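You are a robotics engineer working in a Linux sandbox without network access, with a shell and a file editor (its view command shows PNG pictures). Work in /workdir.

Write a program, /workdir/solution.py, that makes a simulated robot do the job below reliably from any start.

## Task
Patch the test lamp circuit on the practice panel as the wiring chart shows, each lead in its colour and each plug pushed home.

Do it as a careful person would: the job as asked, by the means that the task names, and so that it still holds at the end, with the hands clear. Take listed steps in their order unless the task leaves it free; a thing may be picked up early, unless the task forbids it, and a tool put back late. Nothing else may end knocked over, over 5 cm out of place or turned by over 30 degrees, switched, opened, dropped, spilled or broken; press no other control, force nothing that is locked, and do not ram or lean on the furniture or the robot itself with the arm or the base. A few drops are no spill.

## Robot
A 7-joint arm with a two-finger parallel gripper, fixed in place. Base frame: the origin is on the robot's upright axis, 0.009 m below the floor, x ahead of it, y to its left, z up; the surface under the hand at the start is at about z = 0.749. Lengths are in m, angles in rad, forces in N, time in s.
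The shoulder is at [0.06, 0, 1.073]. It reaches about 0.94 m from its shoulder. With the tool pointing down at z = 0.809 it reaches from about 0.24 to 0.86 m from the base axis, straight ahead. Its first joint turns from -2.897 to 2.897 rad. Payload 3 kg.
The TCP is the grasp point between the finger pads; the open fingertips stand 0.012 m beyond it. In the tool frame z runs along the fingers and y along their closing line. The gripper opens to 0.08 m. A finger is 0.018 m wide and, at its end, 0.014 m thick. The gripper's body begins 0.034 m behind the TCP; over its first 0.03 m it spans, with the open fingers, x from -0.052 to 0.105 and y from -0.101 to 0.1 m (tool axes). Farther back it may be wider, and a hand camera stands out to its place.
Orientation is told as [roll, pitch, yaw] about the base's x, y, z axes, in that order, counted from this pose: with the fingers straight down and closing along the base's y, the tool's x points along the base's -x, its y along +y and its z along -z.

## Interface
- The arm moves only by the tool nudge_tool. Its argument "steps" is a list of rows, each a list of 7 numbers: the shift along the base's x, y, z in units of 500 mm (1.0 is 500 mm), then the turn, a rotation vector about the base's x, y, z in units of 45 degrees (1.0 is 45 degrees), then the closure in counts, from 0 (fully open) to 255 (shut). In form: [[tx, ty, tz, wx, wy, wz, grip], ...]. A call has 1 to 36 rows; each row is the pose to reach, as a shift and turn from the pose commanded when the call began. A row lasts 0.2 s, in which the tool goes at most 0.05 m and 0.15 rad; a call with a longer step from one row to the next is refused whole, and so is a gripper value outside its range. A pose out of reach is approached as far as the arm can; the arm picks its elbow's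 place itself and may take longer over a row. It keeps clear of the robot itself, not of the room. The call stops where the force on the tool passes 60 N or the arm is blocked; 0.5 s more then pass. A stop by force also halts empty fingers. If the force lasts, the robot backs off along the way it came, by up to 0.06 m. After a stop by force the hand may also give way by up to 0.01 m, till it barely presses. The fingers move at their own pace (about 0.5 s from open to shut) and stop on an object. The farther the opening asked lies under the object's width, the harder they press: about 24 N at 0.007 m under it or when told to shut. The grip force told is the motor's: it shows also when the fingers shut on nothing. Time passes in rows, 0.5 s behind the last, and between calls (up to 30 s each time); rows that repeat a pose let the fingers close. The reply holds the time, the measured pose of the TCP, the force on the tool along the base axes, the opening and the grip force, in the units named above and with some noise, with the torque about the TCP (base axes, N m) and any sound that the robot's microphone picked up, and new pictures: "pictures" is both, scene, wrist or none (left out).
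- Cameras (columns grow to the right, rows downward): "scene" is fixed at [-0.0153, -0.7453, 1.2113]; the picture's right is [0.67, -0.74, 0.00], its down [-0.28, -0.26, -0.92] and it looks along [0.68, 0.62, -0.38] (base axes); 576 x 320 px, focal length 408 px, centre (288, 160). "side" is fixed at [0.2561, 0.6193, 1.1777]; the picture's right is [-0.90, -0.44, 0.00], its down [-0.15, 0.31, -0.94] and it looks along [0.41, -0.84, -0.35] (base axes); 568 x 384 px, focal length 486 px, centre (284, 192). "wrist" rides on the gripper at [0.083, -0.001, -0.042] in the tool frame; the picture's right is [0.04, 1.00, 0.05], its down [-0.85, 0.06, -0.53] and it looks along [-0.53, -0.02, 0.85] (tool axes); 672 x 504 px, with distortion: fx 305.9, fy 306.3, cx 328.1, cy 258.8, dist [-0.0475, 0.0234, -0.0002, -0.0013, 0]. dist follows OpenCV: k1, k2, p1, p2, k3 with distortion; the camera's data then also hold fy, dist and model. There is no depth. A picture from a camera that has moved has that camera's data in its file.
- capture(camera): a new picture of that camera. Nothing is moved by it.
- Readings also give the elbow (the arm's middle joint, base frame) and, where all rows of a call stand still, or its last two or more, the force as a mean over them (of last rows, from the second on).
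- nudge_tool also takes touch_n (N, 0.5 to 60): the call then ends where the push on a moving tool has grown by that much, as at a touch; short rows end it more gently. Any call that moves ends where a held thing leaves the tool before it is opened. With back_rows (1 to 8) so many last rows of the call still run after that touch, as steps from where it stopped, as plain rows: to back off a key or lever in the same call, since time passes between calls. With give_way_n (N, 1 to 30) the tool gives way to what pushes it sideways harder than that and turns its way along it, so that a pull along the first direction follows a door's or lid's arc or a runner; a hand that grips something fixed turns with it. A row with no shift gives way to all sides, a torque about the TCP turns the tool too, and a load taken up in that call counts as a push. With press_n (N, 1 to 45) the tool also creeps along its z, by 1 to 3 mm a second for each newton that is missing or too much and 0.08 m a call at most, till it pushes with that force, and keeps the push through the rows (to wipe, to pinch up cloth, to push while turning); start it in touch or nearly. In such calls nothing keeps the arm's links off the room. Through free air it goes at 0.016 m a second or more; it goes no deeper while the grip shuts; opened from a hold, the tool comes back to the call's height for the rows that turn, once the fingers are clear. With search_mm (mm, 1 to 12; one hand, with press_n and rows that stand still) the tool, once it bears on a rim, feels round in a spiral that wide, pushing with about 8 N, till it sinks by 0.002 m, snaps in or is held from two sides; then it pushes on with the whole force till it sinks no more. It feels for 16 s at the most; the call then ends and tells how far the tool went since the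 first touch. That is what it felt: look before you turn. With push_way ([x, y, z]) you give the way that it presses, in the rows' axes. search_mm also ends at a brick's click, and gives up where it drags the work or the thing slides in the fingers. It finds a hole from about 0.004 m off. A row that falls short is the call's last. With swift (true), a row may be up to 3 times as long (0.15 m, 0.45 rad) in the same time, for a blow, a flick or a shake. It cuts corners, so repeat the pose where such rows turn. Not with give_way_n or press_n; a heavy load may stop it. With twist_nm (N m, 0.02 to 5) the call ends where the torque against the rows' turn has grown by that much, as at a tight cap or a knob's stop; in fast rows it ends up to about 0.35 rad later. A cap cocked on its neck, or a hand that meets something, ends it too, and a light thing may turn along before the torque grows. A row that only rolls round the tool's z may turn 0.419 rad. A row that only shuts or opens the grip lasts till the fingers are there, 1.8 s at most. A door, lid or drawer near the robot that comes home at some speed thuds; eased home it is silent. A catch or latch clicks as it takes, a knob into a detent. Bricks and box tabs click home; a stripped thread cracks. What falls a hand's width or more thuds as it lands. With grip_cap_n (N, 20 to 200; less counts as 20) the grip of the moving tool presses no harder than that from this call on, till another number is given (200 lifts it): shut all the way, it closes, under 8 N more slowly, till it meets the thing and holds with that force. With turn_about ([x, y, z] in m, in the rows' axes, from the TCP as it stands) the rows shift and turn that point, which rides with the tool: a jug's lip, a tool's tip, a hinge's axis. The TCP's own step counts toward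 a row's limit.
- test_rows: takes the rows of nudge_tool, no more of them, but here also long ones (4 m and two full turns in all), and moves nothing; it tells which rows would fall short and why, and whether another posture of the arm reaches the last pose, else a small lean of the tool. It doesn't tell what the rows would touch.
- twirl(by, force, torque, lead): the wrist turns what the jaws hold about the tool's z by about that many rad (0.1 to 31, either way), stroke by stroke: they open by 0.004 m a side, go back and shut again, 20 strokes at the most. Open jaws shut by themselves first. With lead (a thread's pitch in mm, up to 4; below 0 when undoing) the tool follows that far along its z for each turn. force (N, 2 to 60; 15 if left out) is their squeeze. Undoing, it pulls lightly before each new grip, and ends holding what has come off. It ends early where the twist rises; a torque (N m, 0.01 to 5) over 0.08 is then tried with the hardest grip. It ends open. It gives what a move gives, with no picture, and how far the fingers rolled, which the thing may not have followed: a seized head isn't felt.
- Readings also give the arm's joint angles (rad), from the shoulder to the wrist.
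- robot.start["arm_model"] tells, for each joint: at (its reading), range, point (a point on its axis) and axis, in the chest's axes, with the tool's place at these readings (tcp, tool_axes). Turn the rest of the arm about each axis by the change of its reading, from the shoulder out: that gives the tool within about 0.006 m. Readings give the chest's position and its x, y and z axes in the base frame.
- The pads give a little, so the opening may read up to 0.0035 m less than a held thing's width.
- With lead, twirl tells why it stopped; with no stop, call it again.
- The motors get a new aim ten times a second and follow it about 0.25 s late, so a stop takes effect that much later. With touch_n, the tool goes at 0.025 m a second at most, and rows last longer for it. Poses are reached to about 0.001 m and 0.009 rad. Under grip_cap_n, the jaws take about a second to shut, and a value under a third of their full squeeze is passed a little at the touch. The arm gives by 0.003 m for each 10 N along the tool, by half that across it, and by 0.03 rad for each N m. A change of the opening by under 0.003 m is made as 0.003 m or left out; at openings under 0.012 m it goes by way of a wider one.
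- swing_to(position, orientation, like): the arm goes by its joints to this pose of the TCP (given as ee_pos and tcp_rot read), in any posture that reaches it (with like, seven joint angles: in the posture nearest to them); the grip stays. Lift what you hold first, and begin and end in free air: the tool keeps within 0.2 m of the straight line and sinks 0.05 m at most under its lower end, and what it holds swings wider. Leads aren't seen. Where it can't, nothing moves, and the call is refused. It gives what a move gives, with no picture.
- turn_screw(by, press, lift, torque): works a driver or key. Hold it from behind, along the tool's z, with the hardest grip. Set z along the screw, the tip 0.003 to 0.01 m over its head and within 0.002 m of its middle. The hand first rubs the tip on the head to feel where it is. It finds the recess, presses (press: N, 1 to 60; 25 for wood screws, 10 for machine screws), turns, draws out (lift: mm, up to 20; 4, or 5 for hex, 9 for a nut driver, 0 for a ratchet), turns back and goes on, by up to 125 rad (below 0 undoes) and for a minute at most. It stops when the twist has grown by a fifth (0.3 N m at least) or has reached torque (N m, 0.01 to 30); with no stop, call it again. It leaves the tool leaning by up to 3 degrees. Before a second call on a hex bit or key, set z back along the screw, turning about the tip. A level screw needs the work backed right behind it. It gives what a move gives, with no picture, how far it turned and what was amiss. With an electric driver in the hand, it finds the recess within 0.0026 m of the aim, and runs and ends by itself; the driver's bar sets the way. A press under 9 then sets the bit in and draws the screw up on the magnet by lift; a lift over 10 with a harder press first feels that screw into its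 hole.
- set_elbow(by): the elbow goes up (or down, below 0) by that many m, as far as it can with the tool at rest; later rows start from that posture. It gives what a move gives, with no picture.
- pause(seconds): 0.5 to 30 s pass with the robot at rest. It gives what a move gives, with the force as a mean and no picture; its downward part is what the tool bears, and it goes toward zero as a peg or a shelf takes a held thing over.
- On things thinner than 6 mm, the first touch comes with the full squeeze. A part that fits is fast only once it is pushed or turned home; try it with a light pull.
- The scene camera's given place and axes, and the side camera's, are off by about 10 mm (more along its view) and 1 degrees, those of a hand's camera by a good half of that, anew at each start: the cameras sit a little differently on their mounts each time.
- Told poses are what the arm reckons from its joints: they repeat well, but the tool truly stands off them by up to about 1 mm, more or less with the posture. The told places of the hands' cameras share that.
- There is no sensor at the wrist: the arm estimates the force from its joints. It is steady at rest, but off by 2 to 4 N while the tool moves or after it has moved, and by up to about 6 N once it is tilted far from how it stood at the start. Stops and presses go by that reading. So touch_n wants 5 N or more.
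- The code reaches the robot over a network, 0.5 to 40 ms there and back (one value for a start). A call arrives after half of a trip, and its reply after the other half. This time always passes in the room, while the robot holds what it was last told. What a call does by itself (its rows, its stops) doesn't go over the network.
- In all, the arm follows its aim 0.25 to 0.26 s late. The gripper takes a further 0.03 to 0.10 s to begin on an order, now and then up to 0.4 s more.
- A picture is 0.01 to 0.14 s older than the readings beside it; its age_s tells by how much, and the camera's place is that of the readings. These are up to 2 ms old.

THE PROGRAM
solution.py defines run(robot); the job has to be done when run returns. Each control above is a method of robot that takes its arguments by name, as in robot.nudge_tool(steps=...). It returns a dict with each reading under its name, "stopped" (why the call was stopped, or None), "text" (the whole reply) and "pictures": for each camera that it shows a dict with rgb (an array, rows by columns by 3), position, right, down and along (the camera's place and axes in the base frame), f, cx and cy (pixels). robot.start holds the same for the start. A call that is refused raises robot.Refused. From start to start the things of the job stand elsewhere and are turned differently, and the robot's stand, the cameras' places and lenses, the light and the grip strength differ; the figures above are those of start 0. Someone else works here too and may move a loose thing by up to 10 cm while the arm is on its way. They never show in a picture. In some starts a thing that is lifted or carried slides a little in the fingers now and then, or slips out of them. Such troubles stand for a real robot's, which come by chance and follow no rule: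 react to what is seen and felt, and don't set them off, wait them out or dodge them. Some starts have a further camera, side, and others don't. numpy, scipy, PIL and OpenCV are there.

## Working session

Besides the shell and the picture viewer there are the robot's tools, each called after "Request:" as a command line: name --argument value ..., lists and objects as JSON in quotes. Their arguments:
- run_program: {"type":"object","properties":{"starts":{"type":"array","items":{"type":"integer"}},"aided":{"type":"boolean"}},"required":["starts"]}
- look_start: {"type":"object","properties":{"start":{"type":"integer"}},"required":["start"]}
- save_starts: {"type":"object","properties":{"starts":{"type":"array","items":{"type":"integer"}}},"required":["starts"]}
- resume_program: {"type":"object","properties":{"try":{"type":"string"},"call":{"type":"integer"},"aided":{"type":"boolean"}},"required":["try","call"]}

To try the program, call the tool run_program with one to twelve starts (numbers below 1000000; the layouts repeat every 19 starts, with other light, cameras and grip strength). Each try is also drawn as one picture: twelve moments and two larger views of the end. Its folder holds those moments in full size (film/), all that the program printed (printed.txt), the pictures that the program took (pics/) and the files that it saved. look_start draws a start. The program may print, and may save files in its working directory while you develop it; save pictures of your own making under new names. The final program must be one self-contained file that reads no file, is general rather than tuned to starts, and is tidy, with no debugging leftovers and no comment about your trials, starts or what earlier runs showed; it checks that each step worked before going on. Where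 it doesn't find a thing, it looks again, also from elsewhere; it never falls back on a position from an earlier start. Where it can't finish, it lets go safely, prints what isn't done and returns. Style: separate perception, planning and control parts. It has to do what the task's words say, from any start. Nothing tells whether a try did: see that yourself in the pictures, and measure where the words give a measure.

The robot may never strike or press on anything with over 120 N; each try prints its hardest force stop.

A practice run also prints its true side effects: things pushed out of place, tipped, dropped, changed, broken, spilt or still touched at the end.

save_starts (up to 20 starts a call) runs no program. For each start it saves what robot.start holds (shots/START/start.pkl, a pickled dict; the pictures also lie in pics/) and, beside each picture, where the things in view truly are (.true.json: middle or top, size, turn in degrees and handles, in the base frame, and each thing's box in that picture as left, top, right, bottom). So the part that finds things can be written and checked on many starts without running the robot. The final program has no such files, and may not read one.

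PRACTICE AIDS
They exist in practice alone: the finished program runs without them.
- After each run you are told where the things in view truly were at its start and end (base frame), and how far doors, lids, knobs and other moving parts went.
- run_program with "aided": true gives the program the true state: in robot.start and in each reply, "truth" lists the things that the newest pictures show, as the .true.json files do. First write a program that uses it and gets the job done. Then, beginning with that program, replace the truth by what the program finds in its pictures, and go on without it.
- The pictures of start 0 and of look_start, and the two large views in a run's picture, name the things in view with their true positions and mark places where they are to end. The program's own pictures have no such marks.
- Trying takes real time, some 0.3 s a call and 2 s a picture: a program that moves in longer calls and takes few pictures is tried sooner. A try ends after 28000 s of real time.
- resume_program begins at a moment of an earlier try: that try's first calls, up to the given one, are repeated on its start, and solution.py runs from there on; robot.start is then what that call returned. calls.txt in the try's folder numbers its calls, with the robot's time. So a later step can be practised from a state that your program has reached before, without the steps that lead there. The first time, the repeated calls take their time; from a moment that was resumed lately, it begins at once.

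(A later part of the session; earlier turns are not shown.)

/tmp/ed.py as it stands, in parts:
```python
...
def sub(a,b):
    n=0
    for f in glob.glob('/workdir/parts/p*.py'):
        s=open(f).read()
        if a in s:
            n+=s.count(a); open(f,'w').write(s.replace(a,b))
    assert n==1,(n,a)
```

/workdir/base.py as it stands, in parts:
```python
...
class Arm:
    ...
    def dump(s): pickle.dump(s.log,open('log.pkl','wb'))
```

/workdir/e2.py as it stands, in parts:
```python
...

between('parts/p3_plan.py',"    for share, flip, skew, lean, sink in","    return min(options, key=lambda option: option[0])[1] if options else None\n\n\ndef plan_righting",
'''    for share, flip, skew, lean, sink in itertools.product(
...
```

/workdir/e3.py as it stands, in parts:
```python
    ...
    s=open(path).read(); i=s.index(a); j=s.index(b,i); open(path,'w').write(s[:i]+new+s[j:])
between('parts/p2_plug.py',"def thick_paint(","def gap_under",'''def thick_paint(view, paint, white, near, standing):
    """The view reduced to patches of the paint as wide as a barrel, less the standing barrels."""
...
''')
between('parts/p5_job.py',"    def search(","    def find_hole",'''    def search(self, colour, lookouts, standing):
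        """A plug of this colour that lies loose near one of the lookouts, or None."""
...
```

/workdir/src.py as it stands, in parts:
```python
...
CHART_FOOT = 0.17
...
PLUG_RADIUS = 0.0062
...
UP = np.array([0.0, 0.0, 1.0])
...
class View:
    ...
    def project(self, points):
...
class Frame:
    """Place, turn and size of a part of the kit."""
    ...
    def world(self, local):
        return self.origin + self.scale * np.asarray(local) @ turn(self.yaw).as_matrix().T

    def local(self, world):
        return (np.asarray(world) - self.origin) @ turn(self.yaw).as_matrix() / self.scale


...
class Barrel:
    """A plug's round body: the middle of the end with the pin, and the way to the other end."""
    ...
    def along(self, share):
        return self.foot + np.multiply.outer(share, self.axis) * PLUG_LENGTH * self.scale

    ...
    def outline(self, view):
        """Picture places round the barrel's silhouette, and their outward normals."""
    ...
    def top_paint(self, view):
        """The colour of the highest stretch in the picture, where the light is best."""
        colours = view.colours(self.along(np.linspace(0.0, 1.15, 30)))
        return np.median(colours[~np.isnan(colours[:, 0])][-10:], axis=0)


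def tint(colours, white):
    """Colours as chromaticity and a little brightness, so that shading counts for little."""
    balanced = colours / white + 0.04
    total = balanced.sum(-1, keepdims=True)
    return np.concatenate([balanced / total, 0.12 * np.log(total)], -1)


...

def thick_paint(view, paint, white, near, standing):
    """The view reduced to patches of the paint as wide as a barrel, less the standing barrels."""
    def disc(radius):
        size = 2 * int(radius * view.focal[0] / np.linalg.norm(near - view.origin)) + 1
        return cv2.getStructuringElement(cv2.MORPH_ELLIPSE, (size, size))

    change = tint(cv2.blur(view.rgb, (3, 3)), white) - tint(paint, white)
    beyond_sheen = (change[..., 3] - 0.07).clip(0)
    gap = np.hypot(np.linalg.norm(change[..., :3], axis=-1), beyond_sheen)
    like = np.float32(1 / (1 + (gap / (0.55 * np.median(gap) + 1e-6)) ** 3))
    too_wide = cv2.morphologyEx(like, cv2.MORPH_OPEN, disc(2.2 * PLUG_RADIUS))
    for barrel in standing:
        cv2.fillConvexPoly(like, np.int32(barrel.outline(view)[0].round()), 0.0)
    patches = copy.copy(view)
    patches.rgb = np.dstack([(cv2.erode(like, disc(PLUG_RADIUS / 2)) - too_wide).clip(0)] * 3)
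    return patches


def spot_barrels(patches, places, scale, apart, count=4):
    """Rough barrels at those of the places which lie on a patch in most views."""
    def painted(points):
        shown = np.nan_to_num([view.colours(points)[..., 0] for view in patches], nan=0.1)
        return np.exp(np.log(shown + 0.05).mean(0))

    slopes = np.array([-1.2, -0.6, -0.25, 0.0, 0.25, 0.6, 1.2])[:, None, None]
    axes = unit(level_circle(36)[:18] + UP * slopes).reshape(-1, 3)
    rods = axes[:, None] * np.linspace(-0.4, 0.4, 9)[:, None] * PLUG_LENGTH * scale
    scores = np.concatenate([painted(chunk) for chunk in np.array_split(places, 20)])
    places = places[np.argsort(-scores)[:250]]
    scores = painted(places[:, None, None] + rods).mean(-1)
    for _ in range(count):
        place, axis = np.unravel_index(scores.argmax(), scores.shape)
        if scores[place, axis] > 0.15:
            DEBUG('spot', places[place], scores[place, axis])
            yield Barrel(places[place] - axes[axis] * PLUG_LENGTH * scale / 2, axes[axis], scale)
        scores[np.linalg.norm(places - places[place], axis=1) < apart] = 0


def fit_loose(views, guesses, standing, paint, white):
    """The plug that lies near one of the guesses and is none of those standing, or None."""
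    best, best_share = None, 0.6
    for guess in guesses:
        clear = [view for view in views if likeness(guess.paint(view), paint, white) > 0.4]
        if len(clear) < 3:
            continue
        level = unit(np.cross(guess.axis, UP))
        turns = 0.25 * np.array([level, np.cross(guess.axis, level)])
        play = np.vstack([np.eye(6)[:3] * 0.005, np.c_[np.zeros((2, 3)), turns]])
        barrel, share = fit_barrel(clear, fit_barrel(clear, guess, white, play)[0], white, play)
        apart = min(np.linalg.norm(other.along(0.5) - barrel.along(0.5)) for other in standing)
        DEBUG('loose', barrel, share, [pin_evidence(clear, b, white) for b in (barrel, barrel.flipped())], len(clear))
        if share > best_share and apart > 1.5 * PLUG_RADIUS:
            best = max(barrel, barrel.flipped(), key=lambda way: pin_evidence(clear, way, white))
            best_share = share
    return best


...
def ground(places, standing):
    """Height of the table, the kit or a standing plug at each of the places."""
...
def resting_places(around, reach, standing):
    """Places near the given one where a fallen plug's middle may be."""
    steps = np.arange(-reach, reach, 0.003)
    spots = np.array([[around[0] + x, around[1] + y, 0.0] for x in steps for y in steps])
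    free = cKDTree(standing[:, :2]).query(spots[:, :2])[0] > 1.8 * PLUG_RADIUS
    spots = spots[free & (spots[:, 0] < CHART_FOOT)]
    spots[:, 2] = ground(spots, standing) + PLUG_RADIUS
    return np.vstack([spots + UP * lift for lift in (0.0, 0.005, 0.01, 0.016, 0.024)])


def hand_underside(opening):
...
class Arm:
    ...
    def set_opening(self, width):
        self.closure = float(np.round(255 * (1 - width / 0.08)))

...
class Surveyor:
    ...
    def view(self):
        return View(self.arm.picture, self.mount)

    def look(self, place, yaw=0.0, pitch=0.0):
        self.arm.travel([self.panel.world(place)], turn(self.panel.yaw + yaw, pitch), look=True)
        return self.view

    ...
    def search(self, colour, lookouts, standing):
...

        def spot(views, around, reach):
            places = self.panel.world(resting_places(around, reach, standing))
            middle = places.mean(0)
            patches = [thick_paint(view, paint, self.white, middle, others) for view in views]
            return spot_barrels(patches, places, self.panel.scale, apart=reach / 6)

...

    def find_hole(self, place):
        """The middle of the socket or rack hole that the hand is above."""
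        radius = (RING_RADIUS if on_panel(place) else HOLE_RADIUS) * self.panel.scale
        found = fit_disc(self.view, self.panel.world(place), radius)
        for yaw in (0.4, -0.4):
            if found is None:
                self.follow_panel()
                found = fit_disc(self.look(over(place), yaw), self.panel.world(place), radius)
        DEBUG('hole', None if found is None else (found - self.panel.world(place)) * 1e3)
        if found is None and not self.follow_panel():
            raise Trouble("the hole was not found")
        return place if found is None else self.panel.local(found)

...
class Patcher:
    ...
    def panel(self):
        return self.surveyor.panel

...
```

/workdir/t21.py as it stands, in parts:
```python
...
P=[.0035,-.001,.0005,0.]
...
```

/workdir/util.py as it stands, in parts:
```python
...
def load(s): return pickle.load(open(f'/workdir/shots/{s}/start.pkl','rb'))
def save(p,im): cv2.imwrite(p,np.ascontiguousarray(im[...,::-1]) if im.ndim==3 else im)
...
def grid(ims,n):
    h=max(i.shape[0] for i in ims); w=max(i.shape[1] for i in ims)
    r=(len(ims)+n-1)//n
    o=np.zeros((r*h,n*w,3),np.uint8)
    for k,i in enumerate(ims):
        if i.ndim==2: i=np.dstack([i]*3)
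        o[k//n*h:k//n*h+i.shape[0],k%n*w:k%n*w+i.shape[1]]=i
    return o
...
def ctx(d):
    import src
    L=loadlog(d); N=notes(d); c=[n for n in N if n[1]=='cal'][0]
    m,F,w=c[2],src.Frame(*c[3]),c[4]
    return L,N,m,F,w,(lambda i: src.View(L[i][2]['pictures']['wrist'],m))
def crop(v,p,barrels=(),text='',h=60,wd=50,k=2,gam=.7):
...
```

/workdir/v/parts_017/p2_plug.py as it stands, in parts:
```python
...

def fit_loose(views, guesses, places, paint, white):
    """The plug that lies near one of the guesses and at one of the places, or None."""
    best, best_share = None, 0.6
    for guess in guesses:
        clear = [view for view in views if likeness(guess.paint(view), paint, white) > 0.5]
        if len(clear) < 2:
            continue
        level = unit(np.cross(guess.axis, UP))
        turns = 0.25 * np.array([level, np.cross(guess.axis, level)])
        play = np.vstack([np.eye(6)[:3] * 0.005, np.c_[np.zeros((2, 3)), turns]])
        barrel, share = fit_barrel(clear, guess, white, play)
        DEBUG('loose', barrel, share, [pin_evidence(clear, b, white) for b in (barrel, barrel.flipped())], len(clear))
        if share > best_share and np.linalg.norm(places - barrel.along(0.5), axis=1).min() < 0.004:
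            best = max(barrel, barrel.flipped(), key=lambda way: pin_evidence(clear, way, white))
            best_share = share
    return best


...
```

View /workdir/v/a.png

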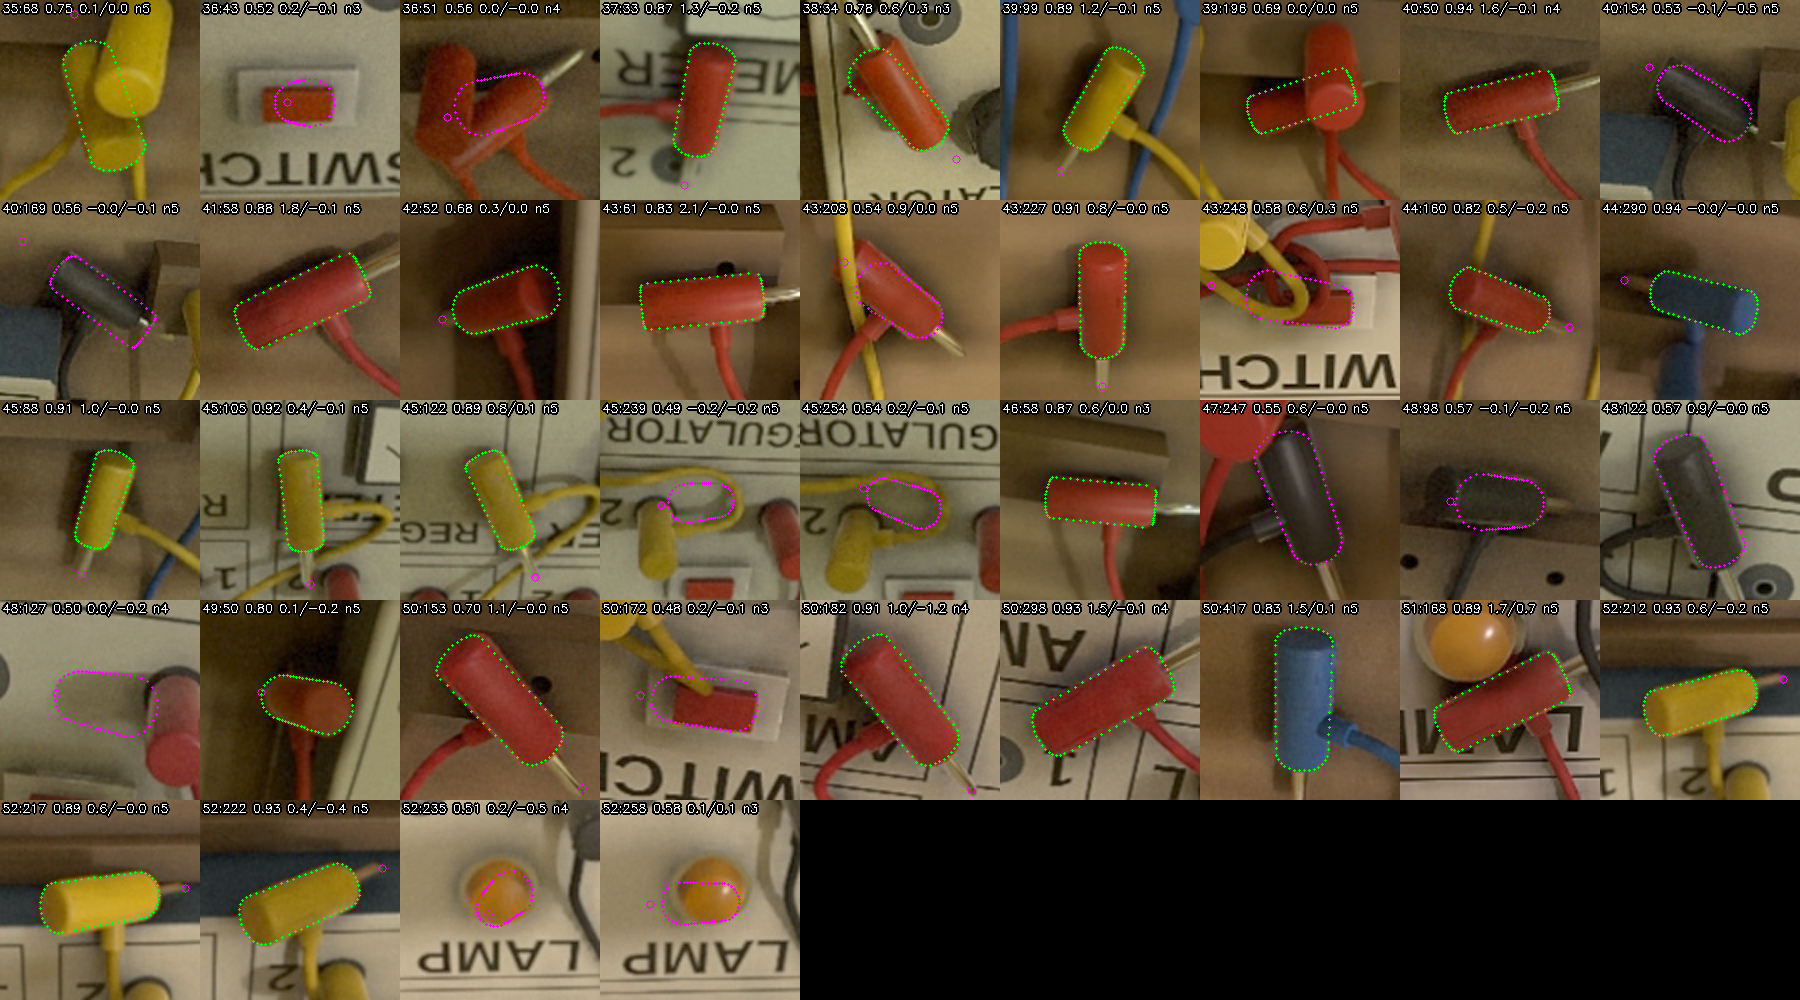

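```bash
cd /workdir && cat > e4.py <<'EOF'
from ed import sub
def between(path,a,b,new):
    s=open(path).read(); i=s.index(a); j=s.index(b,i); open(path,'w').write(s[:i]+new+s[j:])
between('parts/p2_plug.py',"def thick_paint(","def spot_barrels",'''def paint_cover(view, paint, white):
    """How far each pixel stands out from the scene as the paint, in shade or in sheen."""
    change = tint(cv2.blur(view.rgb, (3, 3)), white) - tint(paint, white)
    beyond_sheen = (change[..., 3] - 0.07).clip(0)
    gap = np.hypot(np.linalg.norm(change[..., :3], axis=-1), beyond_sheen)
    return np.float32(1 / (1 + (gap / (0.55 * np.median(gap) + 1e-6)) ** 3))


def thick_paint(view, paint, white, near, standing):
    """The view reduced to patches of the paint as wide as a barrel, less the standing barrels."""
    def disc(radius):
        size = 2 * int(radius * view.focal[0] / np.linalg.norm(near - view.origin)) + 1
        return cv2.getStructuringElement(cv2.MORPH_ELLIPSE, (size, size))

    cover = paint_cover(view, paint, white)
    too_wide = cv2.morphologyEx(cover, cv2.MORPH_OPEN, disc(2.2 * PLUG_RADIUS))
    for barrel in standing:
        cv2.fillConvexPoly(cover, np.int32(barrel.outline(view)[0].round()), 0.0)
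    patches = copy.copy(view)
    patches.rgb = np.dstack([(cv2.erode(cover, disc(PLUG_RADIUS / 2)) - too_wide).clip(0)] * 3)
    return patches


''')
sub('''def fit_loose(views, guesses, standing, paint, white):
    """The plug that lies near one of the guesses and is none of those standing, or None."""''','''def fit_loose(views, guesses, places, paint, white):
    """The plug that lies near one of the guesses and at one of the places, or None."""''')
sub("        apart = min(np.linalg.norm(other.along(0.5) - barrel.along(0.5)) for other in standing)\n","")
sub("apart > 1.5 * PLUG_RADIUS:","np.linalg.norm(places - barrel.along(0.5), axis=1).min() < 0.005:")
between('parts/p5_job.py',"        def spot(views","    def find_hole",'''        def spot(views, places, apart):
            middle = places.mean(0)
            patches = [thick_paint(view, paint, self.white, middle, others) for view in views]
            return spot_barrels(patches, places, self.panel.scale, apart)

        self.arm.set_opening(0.08)
        for _, y, _ in lookouts:
            wide = [self.look((0.01, y + shift, 0.15), 0.0, 0.25) for shift in (0.06, 0.0, -0.06)]
            around = self.panel.world(resting_places((0.0, y), 0.2, standing))
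            for guess in spot(wide, around, apart=0.03):
                place = self.panel.local(guess.along(0.5))
                above = np.array([min(place[0], CHART_FOOT - 0.07), place[1], place[2] + 0.09])
                close = [self.look(above, yaw) for yaw in np.linspace(-1.2, 1.4, 5)]
                DEBUG('close', guess, paint, standing)
                near = self.panel.world(resting_places(place, 0.03, standing))
                barrel = fit_loose(close, spot(close, near, apart=0.005), near, paint, self.white)
                if barrel:
                    return barrel
        return None

''')
between('parts/p3_plan.py',"    free = cKDTree(standing","    return np.vstack([spots",'''    spots[:, 2] = ground(spots, standing)
    free = cKDTree(standing[:, :2]).query(spots[:, :2])[0] > 1.8 * PLUG_RADIUS
    spots = spots[free & (spots[:, 2] <= 0)] + UP * PLUG_RADIUS
''')
EOF
PYTHONPATH=. python3 e4.py && sh release.sh && sh build.sh inj3.py && cat > t38.py <<'EOF'
from util import *
from src import *
import src,time,sys,glob,os
np.set_printoptions(precision=1,suppress=True,linewidth=220)
D=[]; src.DEBUG=lambda *a:D.append(a)
if not os.path.exists('v/close.pkl'):
    S=[]
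    for d in sorted(glob.glob('runs/01[6-9]_*')):
        L,N,m,F,w,V=ctx(d); seen=[]
        for k,n in enumerate(N):
            if n[1]=='PLUG': col=n[2]
            if n[1]=='locate' and n[2] and n[3]==col: paint=Barrel(*n[2]).top_paint(V(n[0]))
            if n[1]=='follow' and n[2] and n[0]>0 and abs(Frame(*n[2]).origin-F.origin).max()>.002: F=Frame(*n[2])
            if n[1]=='close':
                mid=F.local(Barrel(*n[2]).along(.5)); name=f'{d[14:]}:{n[0]}'
                if name in '35:68 36:51 37:33 38:34 39:196 40:154 40:169 42:52 43:208 44:160 44:290 45:105 45:380 46:58 47:247 47:137 48:98 48:122 49:50 50:153 50:417 52:212 45:254 48:127 43:248 47:132 45:203'.split():
                    S.append((name,[V(n[0]-j) for j in range(5)],mid,n[4],paint,w,F))
    pickle.dump(S,open('v/close.pkl','wb'))
S=pickle.load(open('v/close.pkl','rb')); ims=[]
mode=sys.argv[1]
for name,close,mid,st,paint,w,F in S:
    others=[Barrel(F.world(p),UP,F.scale) for p in st]; P=F.world(resting_places(mid,.03,st))
    G=list(spot_barrels([thick_paint(v,paint,w,P.mean(0),others) for v in close],P,F.scale,apart=.005)); views=[]
    for v in close:
        u=copy.copy(v); c=paint_cover(v,paint,w)[...,None]; u.rgb=w*(.15+c*[.8,0,0]+(1-c)*[0,.4,.4]); views.append(u)
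    D.clear(); b=fit_loose(views,G,P,w*[.8,.2,.2],w) if mode=='map' else fit_loose(close,G,P,paint,w)
    lo=[x for x in D if x[0]=='loose']
    if lo:
        x=max(lo,key=lambda x:x[2]); bb=b or x[1]
        for v in (close[2],views[2]):
            v=copy.copy(v); v.rgb=np.uint8(v.rgb); im=crop(v,bb.along(.5),[bb] if b else [None,bb],f'{name} {x[2]:.2f} {max(x[3]):.1f}/{min(x[3]):.1f} n{x[4]}',h=45,wd=45,k=2); cc=np.clip(v.project(bb.along(.5)).astype(int),-50,[720,550])
            cv2.circle(im,tuple(((v.project(bb.tip)-cc+45.5)*2).astype(int).tolist()),4,(255,0,255),1); ims.append(im)
save('v/a.png',grid(ims,10))
EOF
python3 t38.py map
```

```text
1304 solution.py
```

View /workdir/v/a.png

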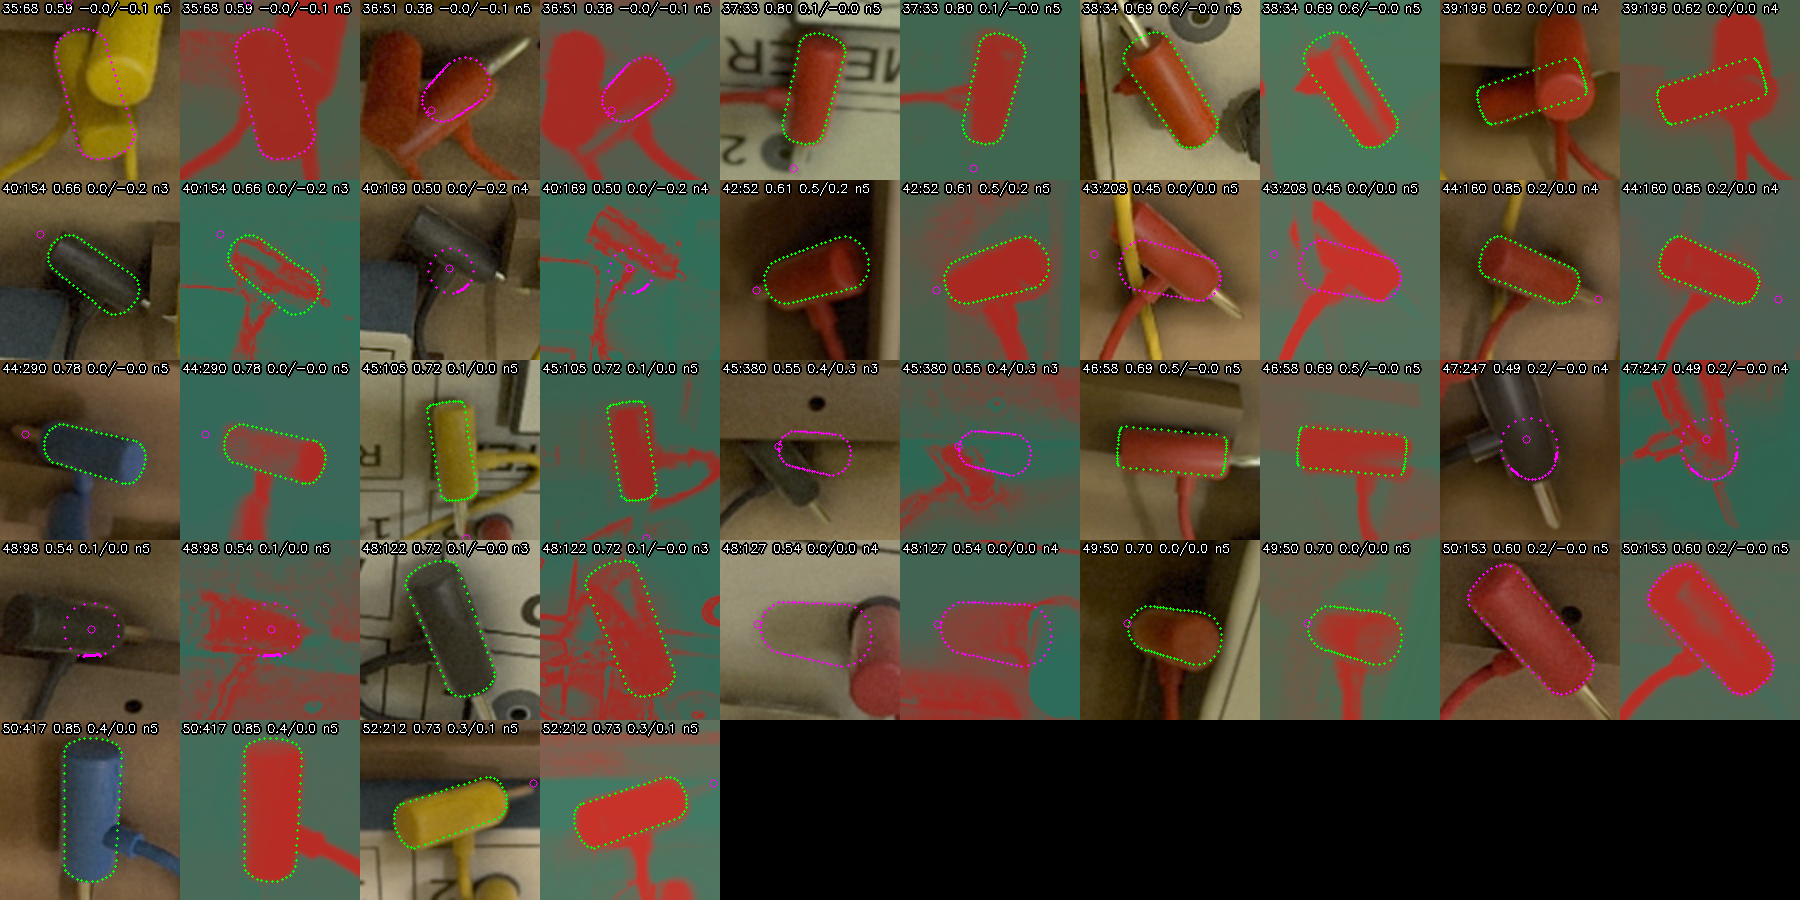

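```bash
cd /workdir && ls && cat build.sh release.sh && wc -l parts/* && cat parts/p0_head.py parts/p1*.py
```

```text
a1.py
a2.py
a3.py
a4.py
a5.py
a6.py
base.py
bench.py
build.sh
cam0.py
drops.py
e1.py
e2.py
e3.py
e4.py
ed.py
exp1.py
exp2.py
harness.py
inj1.py
inj2.py
inj3.py
lg.py
marg.py
note.py
parts
pics
rec.py
release.sh
runs
shots
show.py
slid.py
solution.py
src.py
start0
summ.py
t1.py
t10.py
t11.py
t12.py
t13.py
t14.py
t15.py
t16.py
t17.py
t18.py
t19.py
t2.py
t20.py
t21.py
t22.py
t23.py
t24.py
t25.py
t26.py
t27.py
t28.py
t29.py
t3.py
t30.py
t31.py
t32.py
t33.py
t34.py
t35.py
t36.py
t37.py
t38.py
t4.py
t5.py
t6.py
t7.py
t8.py
t9.py
tr.py
util.py
v
cd /workdir; cat parts/p[0-9]*.py > src.py; cat src.py $1 harness.py > solution.py; python3 -c "import solution"
cd /workdir; cat parts/p[0-9]*.py | grep -v DEBUG > solution.py; python3 -c "import solution"; awk 'length>100{print FILENAME":"FNR": "$0}' solution.py; python3 -m pyflakes solution.py 2>/dev/null; wc -l solution.py
   82 parts/p0_head.py
  229 parts/p1_panel.py
  259 parts/p2_plug.py
  179 parts/p3_plan.py
  106 parts/p4_arm.py
  472 parts/p5_job.py
 1327 total
"""Patch the test lamp circuit on the practice panel as the wiring chart shows.

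Perception finds the panel, the chart's links and the plugs in the hand camera's pictures.
Planning gives each link a lead and finds ways that keep the cords slack and off free sockets.
Control carries the plugs over one at a time, pushes them home and checks each step.
"""
import copy
import itertools
from dataclasses import dataclass

import cv2
import numpy as np
from scipy.optimize import least_squares, linear_sum_assignment
from scipy.spatial import cKDTree
from scipy.spatial.transform import Rotation

# Shapes of the kit in metres, at nominal size; its true size and place are measured.
# Panel frame: origin amid the sockets on the top face, x toward the chart, y left, z up.
SOCKETS = np.array([[x, y, 0.0] for x in (-0.049, 0.049)
                    for y in (0.134, 0.086, 0.024, -0.024, -0.086, -0.134)])
SOCKET_NAMES = ("LAMP 1", "LAMP 2", "AMMETER 1", "AMMETER 2", "REGULATOR 1", "REGULATOR 2",
                "SUPPLY N", "SUPPLY L", "FUSE 1", "FUSE 2", "SWITCH 1", "SWITCH 2")
RACK_HOLES = np.array([[[-0.088, side * (0.208 + 0.04 * k), -0.023] for k in range(6)]
                       for side in (1, -1)])
PANEL_FACE = np.array([[-0.072, -0.163], [0.125, 0.163]])
TABLE_LEVEL = -0.056
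CHART_FOOT = 0.17
KIT_BLOCKS = np.array([  # x from, x to, |y| from, |y| to, top
    [-0.135, 0.140, 0.000, 0.440, -0.038],  # board
    [-0.098, -0.078, 0.190, 0.428, -0.023],  # racks
    [-0.085, 0.138, 0.000, 0.082, -0.026],  # cleats
    [-0.040, 0.090, 0.000, 0.176, -0.026],
    [-0.073, 0.125, 0.000, 0.164, 0.000],  # panel
    [-0.031, -0.005, 0.097, 0.123, 0.014],  # lamp and knob
    [-0.035, 0.001, 0.000, 0.026, 0.009],  # ammeter
    [0.069, 0.093, 0.092, 0.128, 0.010],  # switch
    [0.072, 0.090, 0.000, 0.022, 0.010],  # fuse
    [CHART_FOOT, 0.400, 0.000, 0.300, 0.200]])  # chart
RING_RADIUS = 0.008
HOLE_RADIUS = 0.0024
PLUG_RADIUS = 0.0062
PLUG_LENGTH = 0.032
FOOT_FILLET = 0.0017
TOP_FILLET = 0.001
PIN_LENGTH = 0.016
PIN_POINT = 0.0028
CORD_LENGTH = 0.335
CORD_EXIT = 0.4
CHART_LEAN = 0.5
CHART_SEARCH_CENTRE = np.array([0.22, 0.0, 0.05])
PANEL_SEARCH_CENTRE = np.array([0.6, 0.0, 0.8])

# How the hand works, in metres and newtons.
SHOULDER = np.array([0.06, 0.0])
YAW_RANGE = np.array([-1.25, 2.3])
MOST_LEAN = 0.7
FINGER_REACH = 0.012
GRIP_BELOW_TOP = 0.0045
APPROACH_OPENING = 0.023
CARRY_HEIGHT = 0.092
SLACK_SPAN = 0.8 * CORD_LENGTH
TAUT_SPAN = 0.88 * CORD_LENGTH
HOME_TOLERANCE = 0.002
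FIRM_PUSH = 15.0
SNAG_PULL = 8.0
ARM_GIVE = 0.0005
ARM_DRIFT = 0.28

UP = np.array([0.0, 0.0, 1.0])


class Trouble(Exception):
    """A step did not work out."""


def unit(vector):
    return np.asarray(vector) / np.maximum(np.linalg.norm(vector, axis=-1, keepdims=True), 1e-12)


def turn(yaw, pitch=0.0):
    return Rotation.from_euler("xyz", [0.0, pitch, yaw])


# --------------------------------------------------------------------------------------------
# Perception
# --------------------------------------------------------------------------------------------

class View:
    """A picture with its camera model; mount is a shift and turn that correct the told pose."""

    def __init__(self, picture, mount=(0.0,) * 6):
        told = np.array([picture["right"], picture["down"], picture["along"]]).T
        told = Rotation.from_matrix(told).as_matrix()
        self.origin = np.array(picture["position"]) + told @ mount[:3]
        self.axes = told @ Rotation.from_rotvec(mount[3:]).as_matrix()
        self.focal = np.array([picture["f"], picture.get("fy", picture["f"])])
        self.centre = np.array([picture["cx"], picture["cy"]])
        self.dist = np.array(picture.get("dist", np.zeros(5)), float)
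        self.rgb = picture["rgb"]

    def relative_to(self, position, attitude):
        view = copy.copy(self)
        view.origin = attitude.inv().apply(self.origin - position)
        view.axes = attitude.inv().as_matrix() @ self.axes
        return view

    def project(self, points):
        local = (np.asarray(points) - self.origin) @ self.axes
        depth = np.maximum(local[..., 2], 1e-3)
        x, y = local[..., 0] / depth, local[..., 1] / depth
        r2 = np.minimum(x * x + y * y, 3.0)
        k1, k2, p1, p2, k3 = self.dist
        gain = 1 + r2 * (k1 + r2 * (k2 + r2 * k3))
        bent = np.stack([x * gain + 2 * p1 * x * y + p2 * (r2 + 2 * x * x),
                         y * gain + 2 * p2 * x * y + p1 * (r2 + 2 * y * y)], -1)
        return bent * self.focal + self.centre

    def pixels(self, uv):
        """Colours at picture places; NaN outside the picture."""
        grid = np.asarray(uv, np.float32).reshape(-1, np.shape(uv)[-2], 2).clip(-9, 9999)
        colours = cv2.remap(self.rgb.astype(np.float32), grid[..., 0], grid[..., 1],
                            cv2.INTER_LINEAR, borderValue=(np.nan,) * 3)
        return colours.reshape(np.shape(uv)[:-1] + (3,))

    def colours(self, points):
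        return self.pixels(self.project(points))


@dataclass
class Frame:
    """Place, turn and size of a part of the kit."""
    origin: np.ndarray
    yaw: float
    scale: float = 1.0

    def world(self, local):
        return self.origin + self.scale * np.asarray(local) @ turn(self.yaw).as_matrix().T

    def local(self, world):
        return (np.asarray(world) - self.origin) @ turn(self.yaw).as_matrix() / self.scale


def level_circle(count):
    angles = np.linspace(0, 2 * np.pi, count, endpoint=False)
    return np.stack([np.cos(angles), np.sin(angles), np.zeros(count)], -1)


def dark_spots(view, origin, axes, reach, pitch=0.0015, most=70):
    """Socket-sized dark spots on a plane, as complex numbers along the plane's two axes."""
    a, b = np.meshgrid(*(np.arange(-r, r, pitch) for r in reach), indexing="ij")
    flat = view.colours(origin + np.stack([a, b], -1) @ axes).min(-1)
    shade = cv2.GaussianBlur(np.log(np.nan_to_num(flat) + 20), (0, 0), 1.0)

    def around(radius):
        shifts = np.round(level_circle(12)[:, :2] * radius / pitch).astype(int)
        return np.sort([np.roll(shade, shift, (0, 1)) for shift in shifts], axis=0)

    contrast = around(1.5 * RING_RADIUS)[3] - around(0.55 * RING_RADIUS)[-2]
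    contrast = cv2.GaussianBlur(np.where(np.isnan(flat), 0, contrast.clip(0)), (0, 0), 2.0)
    peaks = (contrast == cv2.dilate(contrast, np.ones((11, 11)))) & (contrast > 0.04)
    return (a + 1j * b)[peaks][np.argsort(-contrast[peaks])[:most]]


def match_layout(spots, sizes, tolerance, within=np.inf):
    """Lay the socket pattern over the spots; gives each socket's spot, NaN where there is none."""
    layout = SOCKETS[:, 0] + 1j * SOCKETS[:, 1]
    best, best_score = np.full(len(layout), np.nan, complex), 0.0
    if len(spots) < 4:
        return best
    tree = cKDTree(np.c_[spots.real, spots.imag])
    for i, j in itertools.combinations(range(len(layout)), 2):
        factor = (spots[None] - spots[:, None]) / (layout[j] - layout[i])
        fits = (abs(factor) > sizes[0]) & (abs(factor) < sizes[1]) & (factor.real > 0)
        if abs(layout[j] - layout[i]) < 0.15 or not fits.any():
            continue
        laid = spots[np.nonzero(fits)[0], None] + factor[fits][:, None] * (layout - layout[i])
        miss, nearest = tree.query(np.stack([laid.real, laid.imag], -1))
        score = (1 - (miss / tolerance) ** 2).clip(0).sum(1) * (abs(laid.mean(1)) < within)
        k = score.argmax()
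        if score[k] > best_score:
            best, best_score = np.where(miss[k] < tolerance, spots[nearest[k]], np.nan), score[k]
    return best


def find_panel(view, centre=PANEL_SEARCH_CENTRE, within=np.inf, least=10):
    """Rough frame of the panel from one picture, or None."""
    spots = dark_spots(view, centre, np.eye(3)[:2], (0.4, 0.75))
    found = match_layout(spots, (0.8, 1.2), 0.006, within)
    seen = ~np.isnan(found)
    if seen.sum() < least:
        return None
    factor, shift = np.polyfit(SOCKETS[seen, 0] + 1j * SOCKETS[seen, 1], found[seen], 1)
    on_plane = centre + [shift.real, shift.imag, 0.0]
    return Frame(view.origin + (on_plane - view.origin) / abs(factor), np.angle(factor))


def fit_disc(view, guess, size):
    """Middle of the dark level disc of this radius near the guess, or None if it is not plain."""
    spokes, centre, radius = level_circle(48), np.array(guess), size
    for span in (min(0.9 * size, 0.005), 0.002, 0.0015):
        radii = size + np.linspace(-span, span, 41)
        shade = view.colours(centre + spokes[:, None] * radii[:, None]).mean(-1)
        if np.isnan(shade).any():
            return None
        rise = cv2.GaussianBlur(np.gradient(shade, axis=1), (0, 1), 0.008 / span)
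        edge = (centre + spokes * radii[rise.argmax(1), None])[:, :2]
        fit = least_squares(lambda x: np.linalg.norm(edge - x[:2], axis=1) - x[2],
                            [*centre[:2], radius], loss="cauchy", f_scale=0.0003)
        centre[:2], radius = fit.x[:2], fit.x[2]
    round_enough = np.mean(abs(fit.fun) < 0.0005) > 0.8
    return centre if round_enough and abs(radius - size) < 0.0008 else None


def calibrate(pictures, near):
    """Fit the hand camera's mount and the panel's frame to the rings in several pictures."""
    sightings = []
    for picture in pictures:
        view = View(picture)
        rough = find_panel(view, near, within=0.045, least=6)
        if rough is None:
            continue
        rings = [fit_disc(view, guess, RING_RADIUS) for guess in rough.world(SOCKETS)]
        seen = [k for k, ring in enumerate(rings) if ring is not None]
        if len(seen) >= 6:
            sightings.append((picture, seen, view.project([rings[k] for k in seen]), rough))
    if len(sightings) < 4:
        return None

    def misfit(x):
        sockets = Frame(x[6:9], x[9], x[10]).world(SOCKETS)
        errors = [(View(picture, x[:6]).project(sockets[seen]) - uv).ravel()
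                  for picture, seen, uv, _ in sightings]
        return np.concatenate(errors + [x[:3] / 0.02, x[3:6] / 0.04])

    rough = sightings[0][3]
    fit = least_squares(misfit, np.r_[np.zeros(6), rough.origin, rough.yaw, 1.0],
                        loss="soft_l1", f_scale=0.5, x_scale="jac")
    if np.median(abs(fit.fun)) > 0.5:
        return None
    return fit.x[:6], Frame(fit.x[6:9], fit.x[9], fit.x[10])


def print_marks(view, panel, margin=0.0, pitch=0.0008):
    """Places in the panel's frame, and looks, of the telling marks on and around its face."""
    low, high = PANEL_FACE + [[-margin], [margin]]
    x, y = np.meshgrid(*(np.arange(a, b, pitch) for a, b in zip(low, high)))
    flat = np.nan_to_num(view.colours(panel.world(np.stack([x, y, 0 * x], -1))).mean(-1))
    grey = np.uint8((220 * flat / max(np.percentile(flat, 98), 1.0)).clip(0, 255))
    marks, looks = cv2.SIFT_create().detectAndCompute(grey, None)
    return low + pitch * np.reshape([mark.pt for mark in marks], (-1, 2)), looks


def track_panel(view, panel, known_marks):
    """The panel's frame as it is now, found by its known marks; None if they do not show."""
    (known, known_looks), (places, looks) = known_marks, print_marks(view, panel, margin=0.13)
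    pairs = cv2.BFMatcher(crossCheck=True).match(known_looks, looks) if len(places) else []
    if len(pairs) < 30:
        return None
    change, agreeing = cv2.estimateAffinePartial2D(known[[pair.queryIdx for pair in pairs]],
                                                   places[[pair.trainIdx for pair in pairs]],
                                                   ransacReprojThreshold=0.0012)
    if change is None or agreeing.sum() < 30:
        return None
    return Frame(panel.world([*change[:, 2], 0.0]),
                 panel.yaw + np.arctan2(change[1, 0], change[0, 0]), panel.scale)


def paper_white(view, centres, axes):
    """Colour of the white face round each of the given spots."""
    around = view.colours(centres[:, None] + 2.0 * RING_RADIUS * level_circle(24)[:, :2] @ axes)
    return np.percentile(np.nan_to_num(around), 75, axis=1)


def colour_name(balanced):
    """Name of a colour that is given as a share of white."""
    hue, saturation, value = cv2.cvtColor(np.float32([[balanced]]), cv2.COLOR_RGB2HSV)[0, 0]
    if saturation * value < 0.1 or saturation < 0.35:
        return "black" if value < 0.75 else "white"
    hues = {"red": 0, "yellow": 48, "green": 130, "blue": 220}
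    return min(hues, key=lambda name: abs((hue - hues[name] + 180) % 360 - 180))


def line_cover(view, a, b, normal, ink, white):
    """How fully the best arc from a to b lies on ink of the given colour."""
    t = np.linspace(0, 1, 40)[:, None]
    bulges = np.linspace(-0.5, 0.5, 81)[:, None, None]
    arcs = view.colours(a + t * (b - a) + 4 * t * (1 - t) * bulges * np.cross(normal, b - a))
    inked = np.linalg.norm(arcs - ink, axis=-1) < 0.55 * np.linalg.norm(white - ink)
    return inked.mean(1).max()


def read_chart(view, panel):
    """The chart's links as (colour, socket, socket), or None if they are not all plain."""
    axes = turn(panel.yaw).apply([[np.sin(CHART_LEAN), 0, np.cos(CHART_LEAN)], [0, 1, 0]])
    origin = panel.world(CHART_SEARCH_CENTRE)
    found = match_layout(dark_spots(view, origin, axes, (0.2, 0.35)), (0.65, 1.5), 0.016)
    if np.isnan(found).any():
        return None
    dots = origin + np.c_[found.real, found.imag] @ axes
    inks = view.colours(dots[:, None] + 0.003 * level_circle(8)[:, :2] @ axes).mean(1)
    whites = paper_white(view, dots, axes)
    names = [colour_name(shade) for shade in inks / whites]
    covers = [(line_cover(view, dots[i], dots[j], np.cross(*axes), inks[i], whites[i]), i, j)
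              for i, j in itertools.combinations(range(len(dots)), 2) if names[i] == names[j]]
    links, free = [], set(range(len(dots)))
    for cover, i, j in sorted(covers, reverse=True):
        if cover > 0.85 and {i, j} <= free:
            links.append((names[i], i, j))
            free -= {i, j}
    return None if free else links
```

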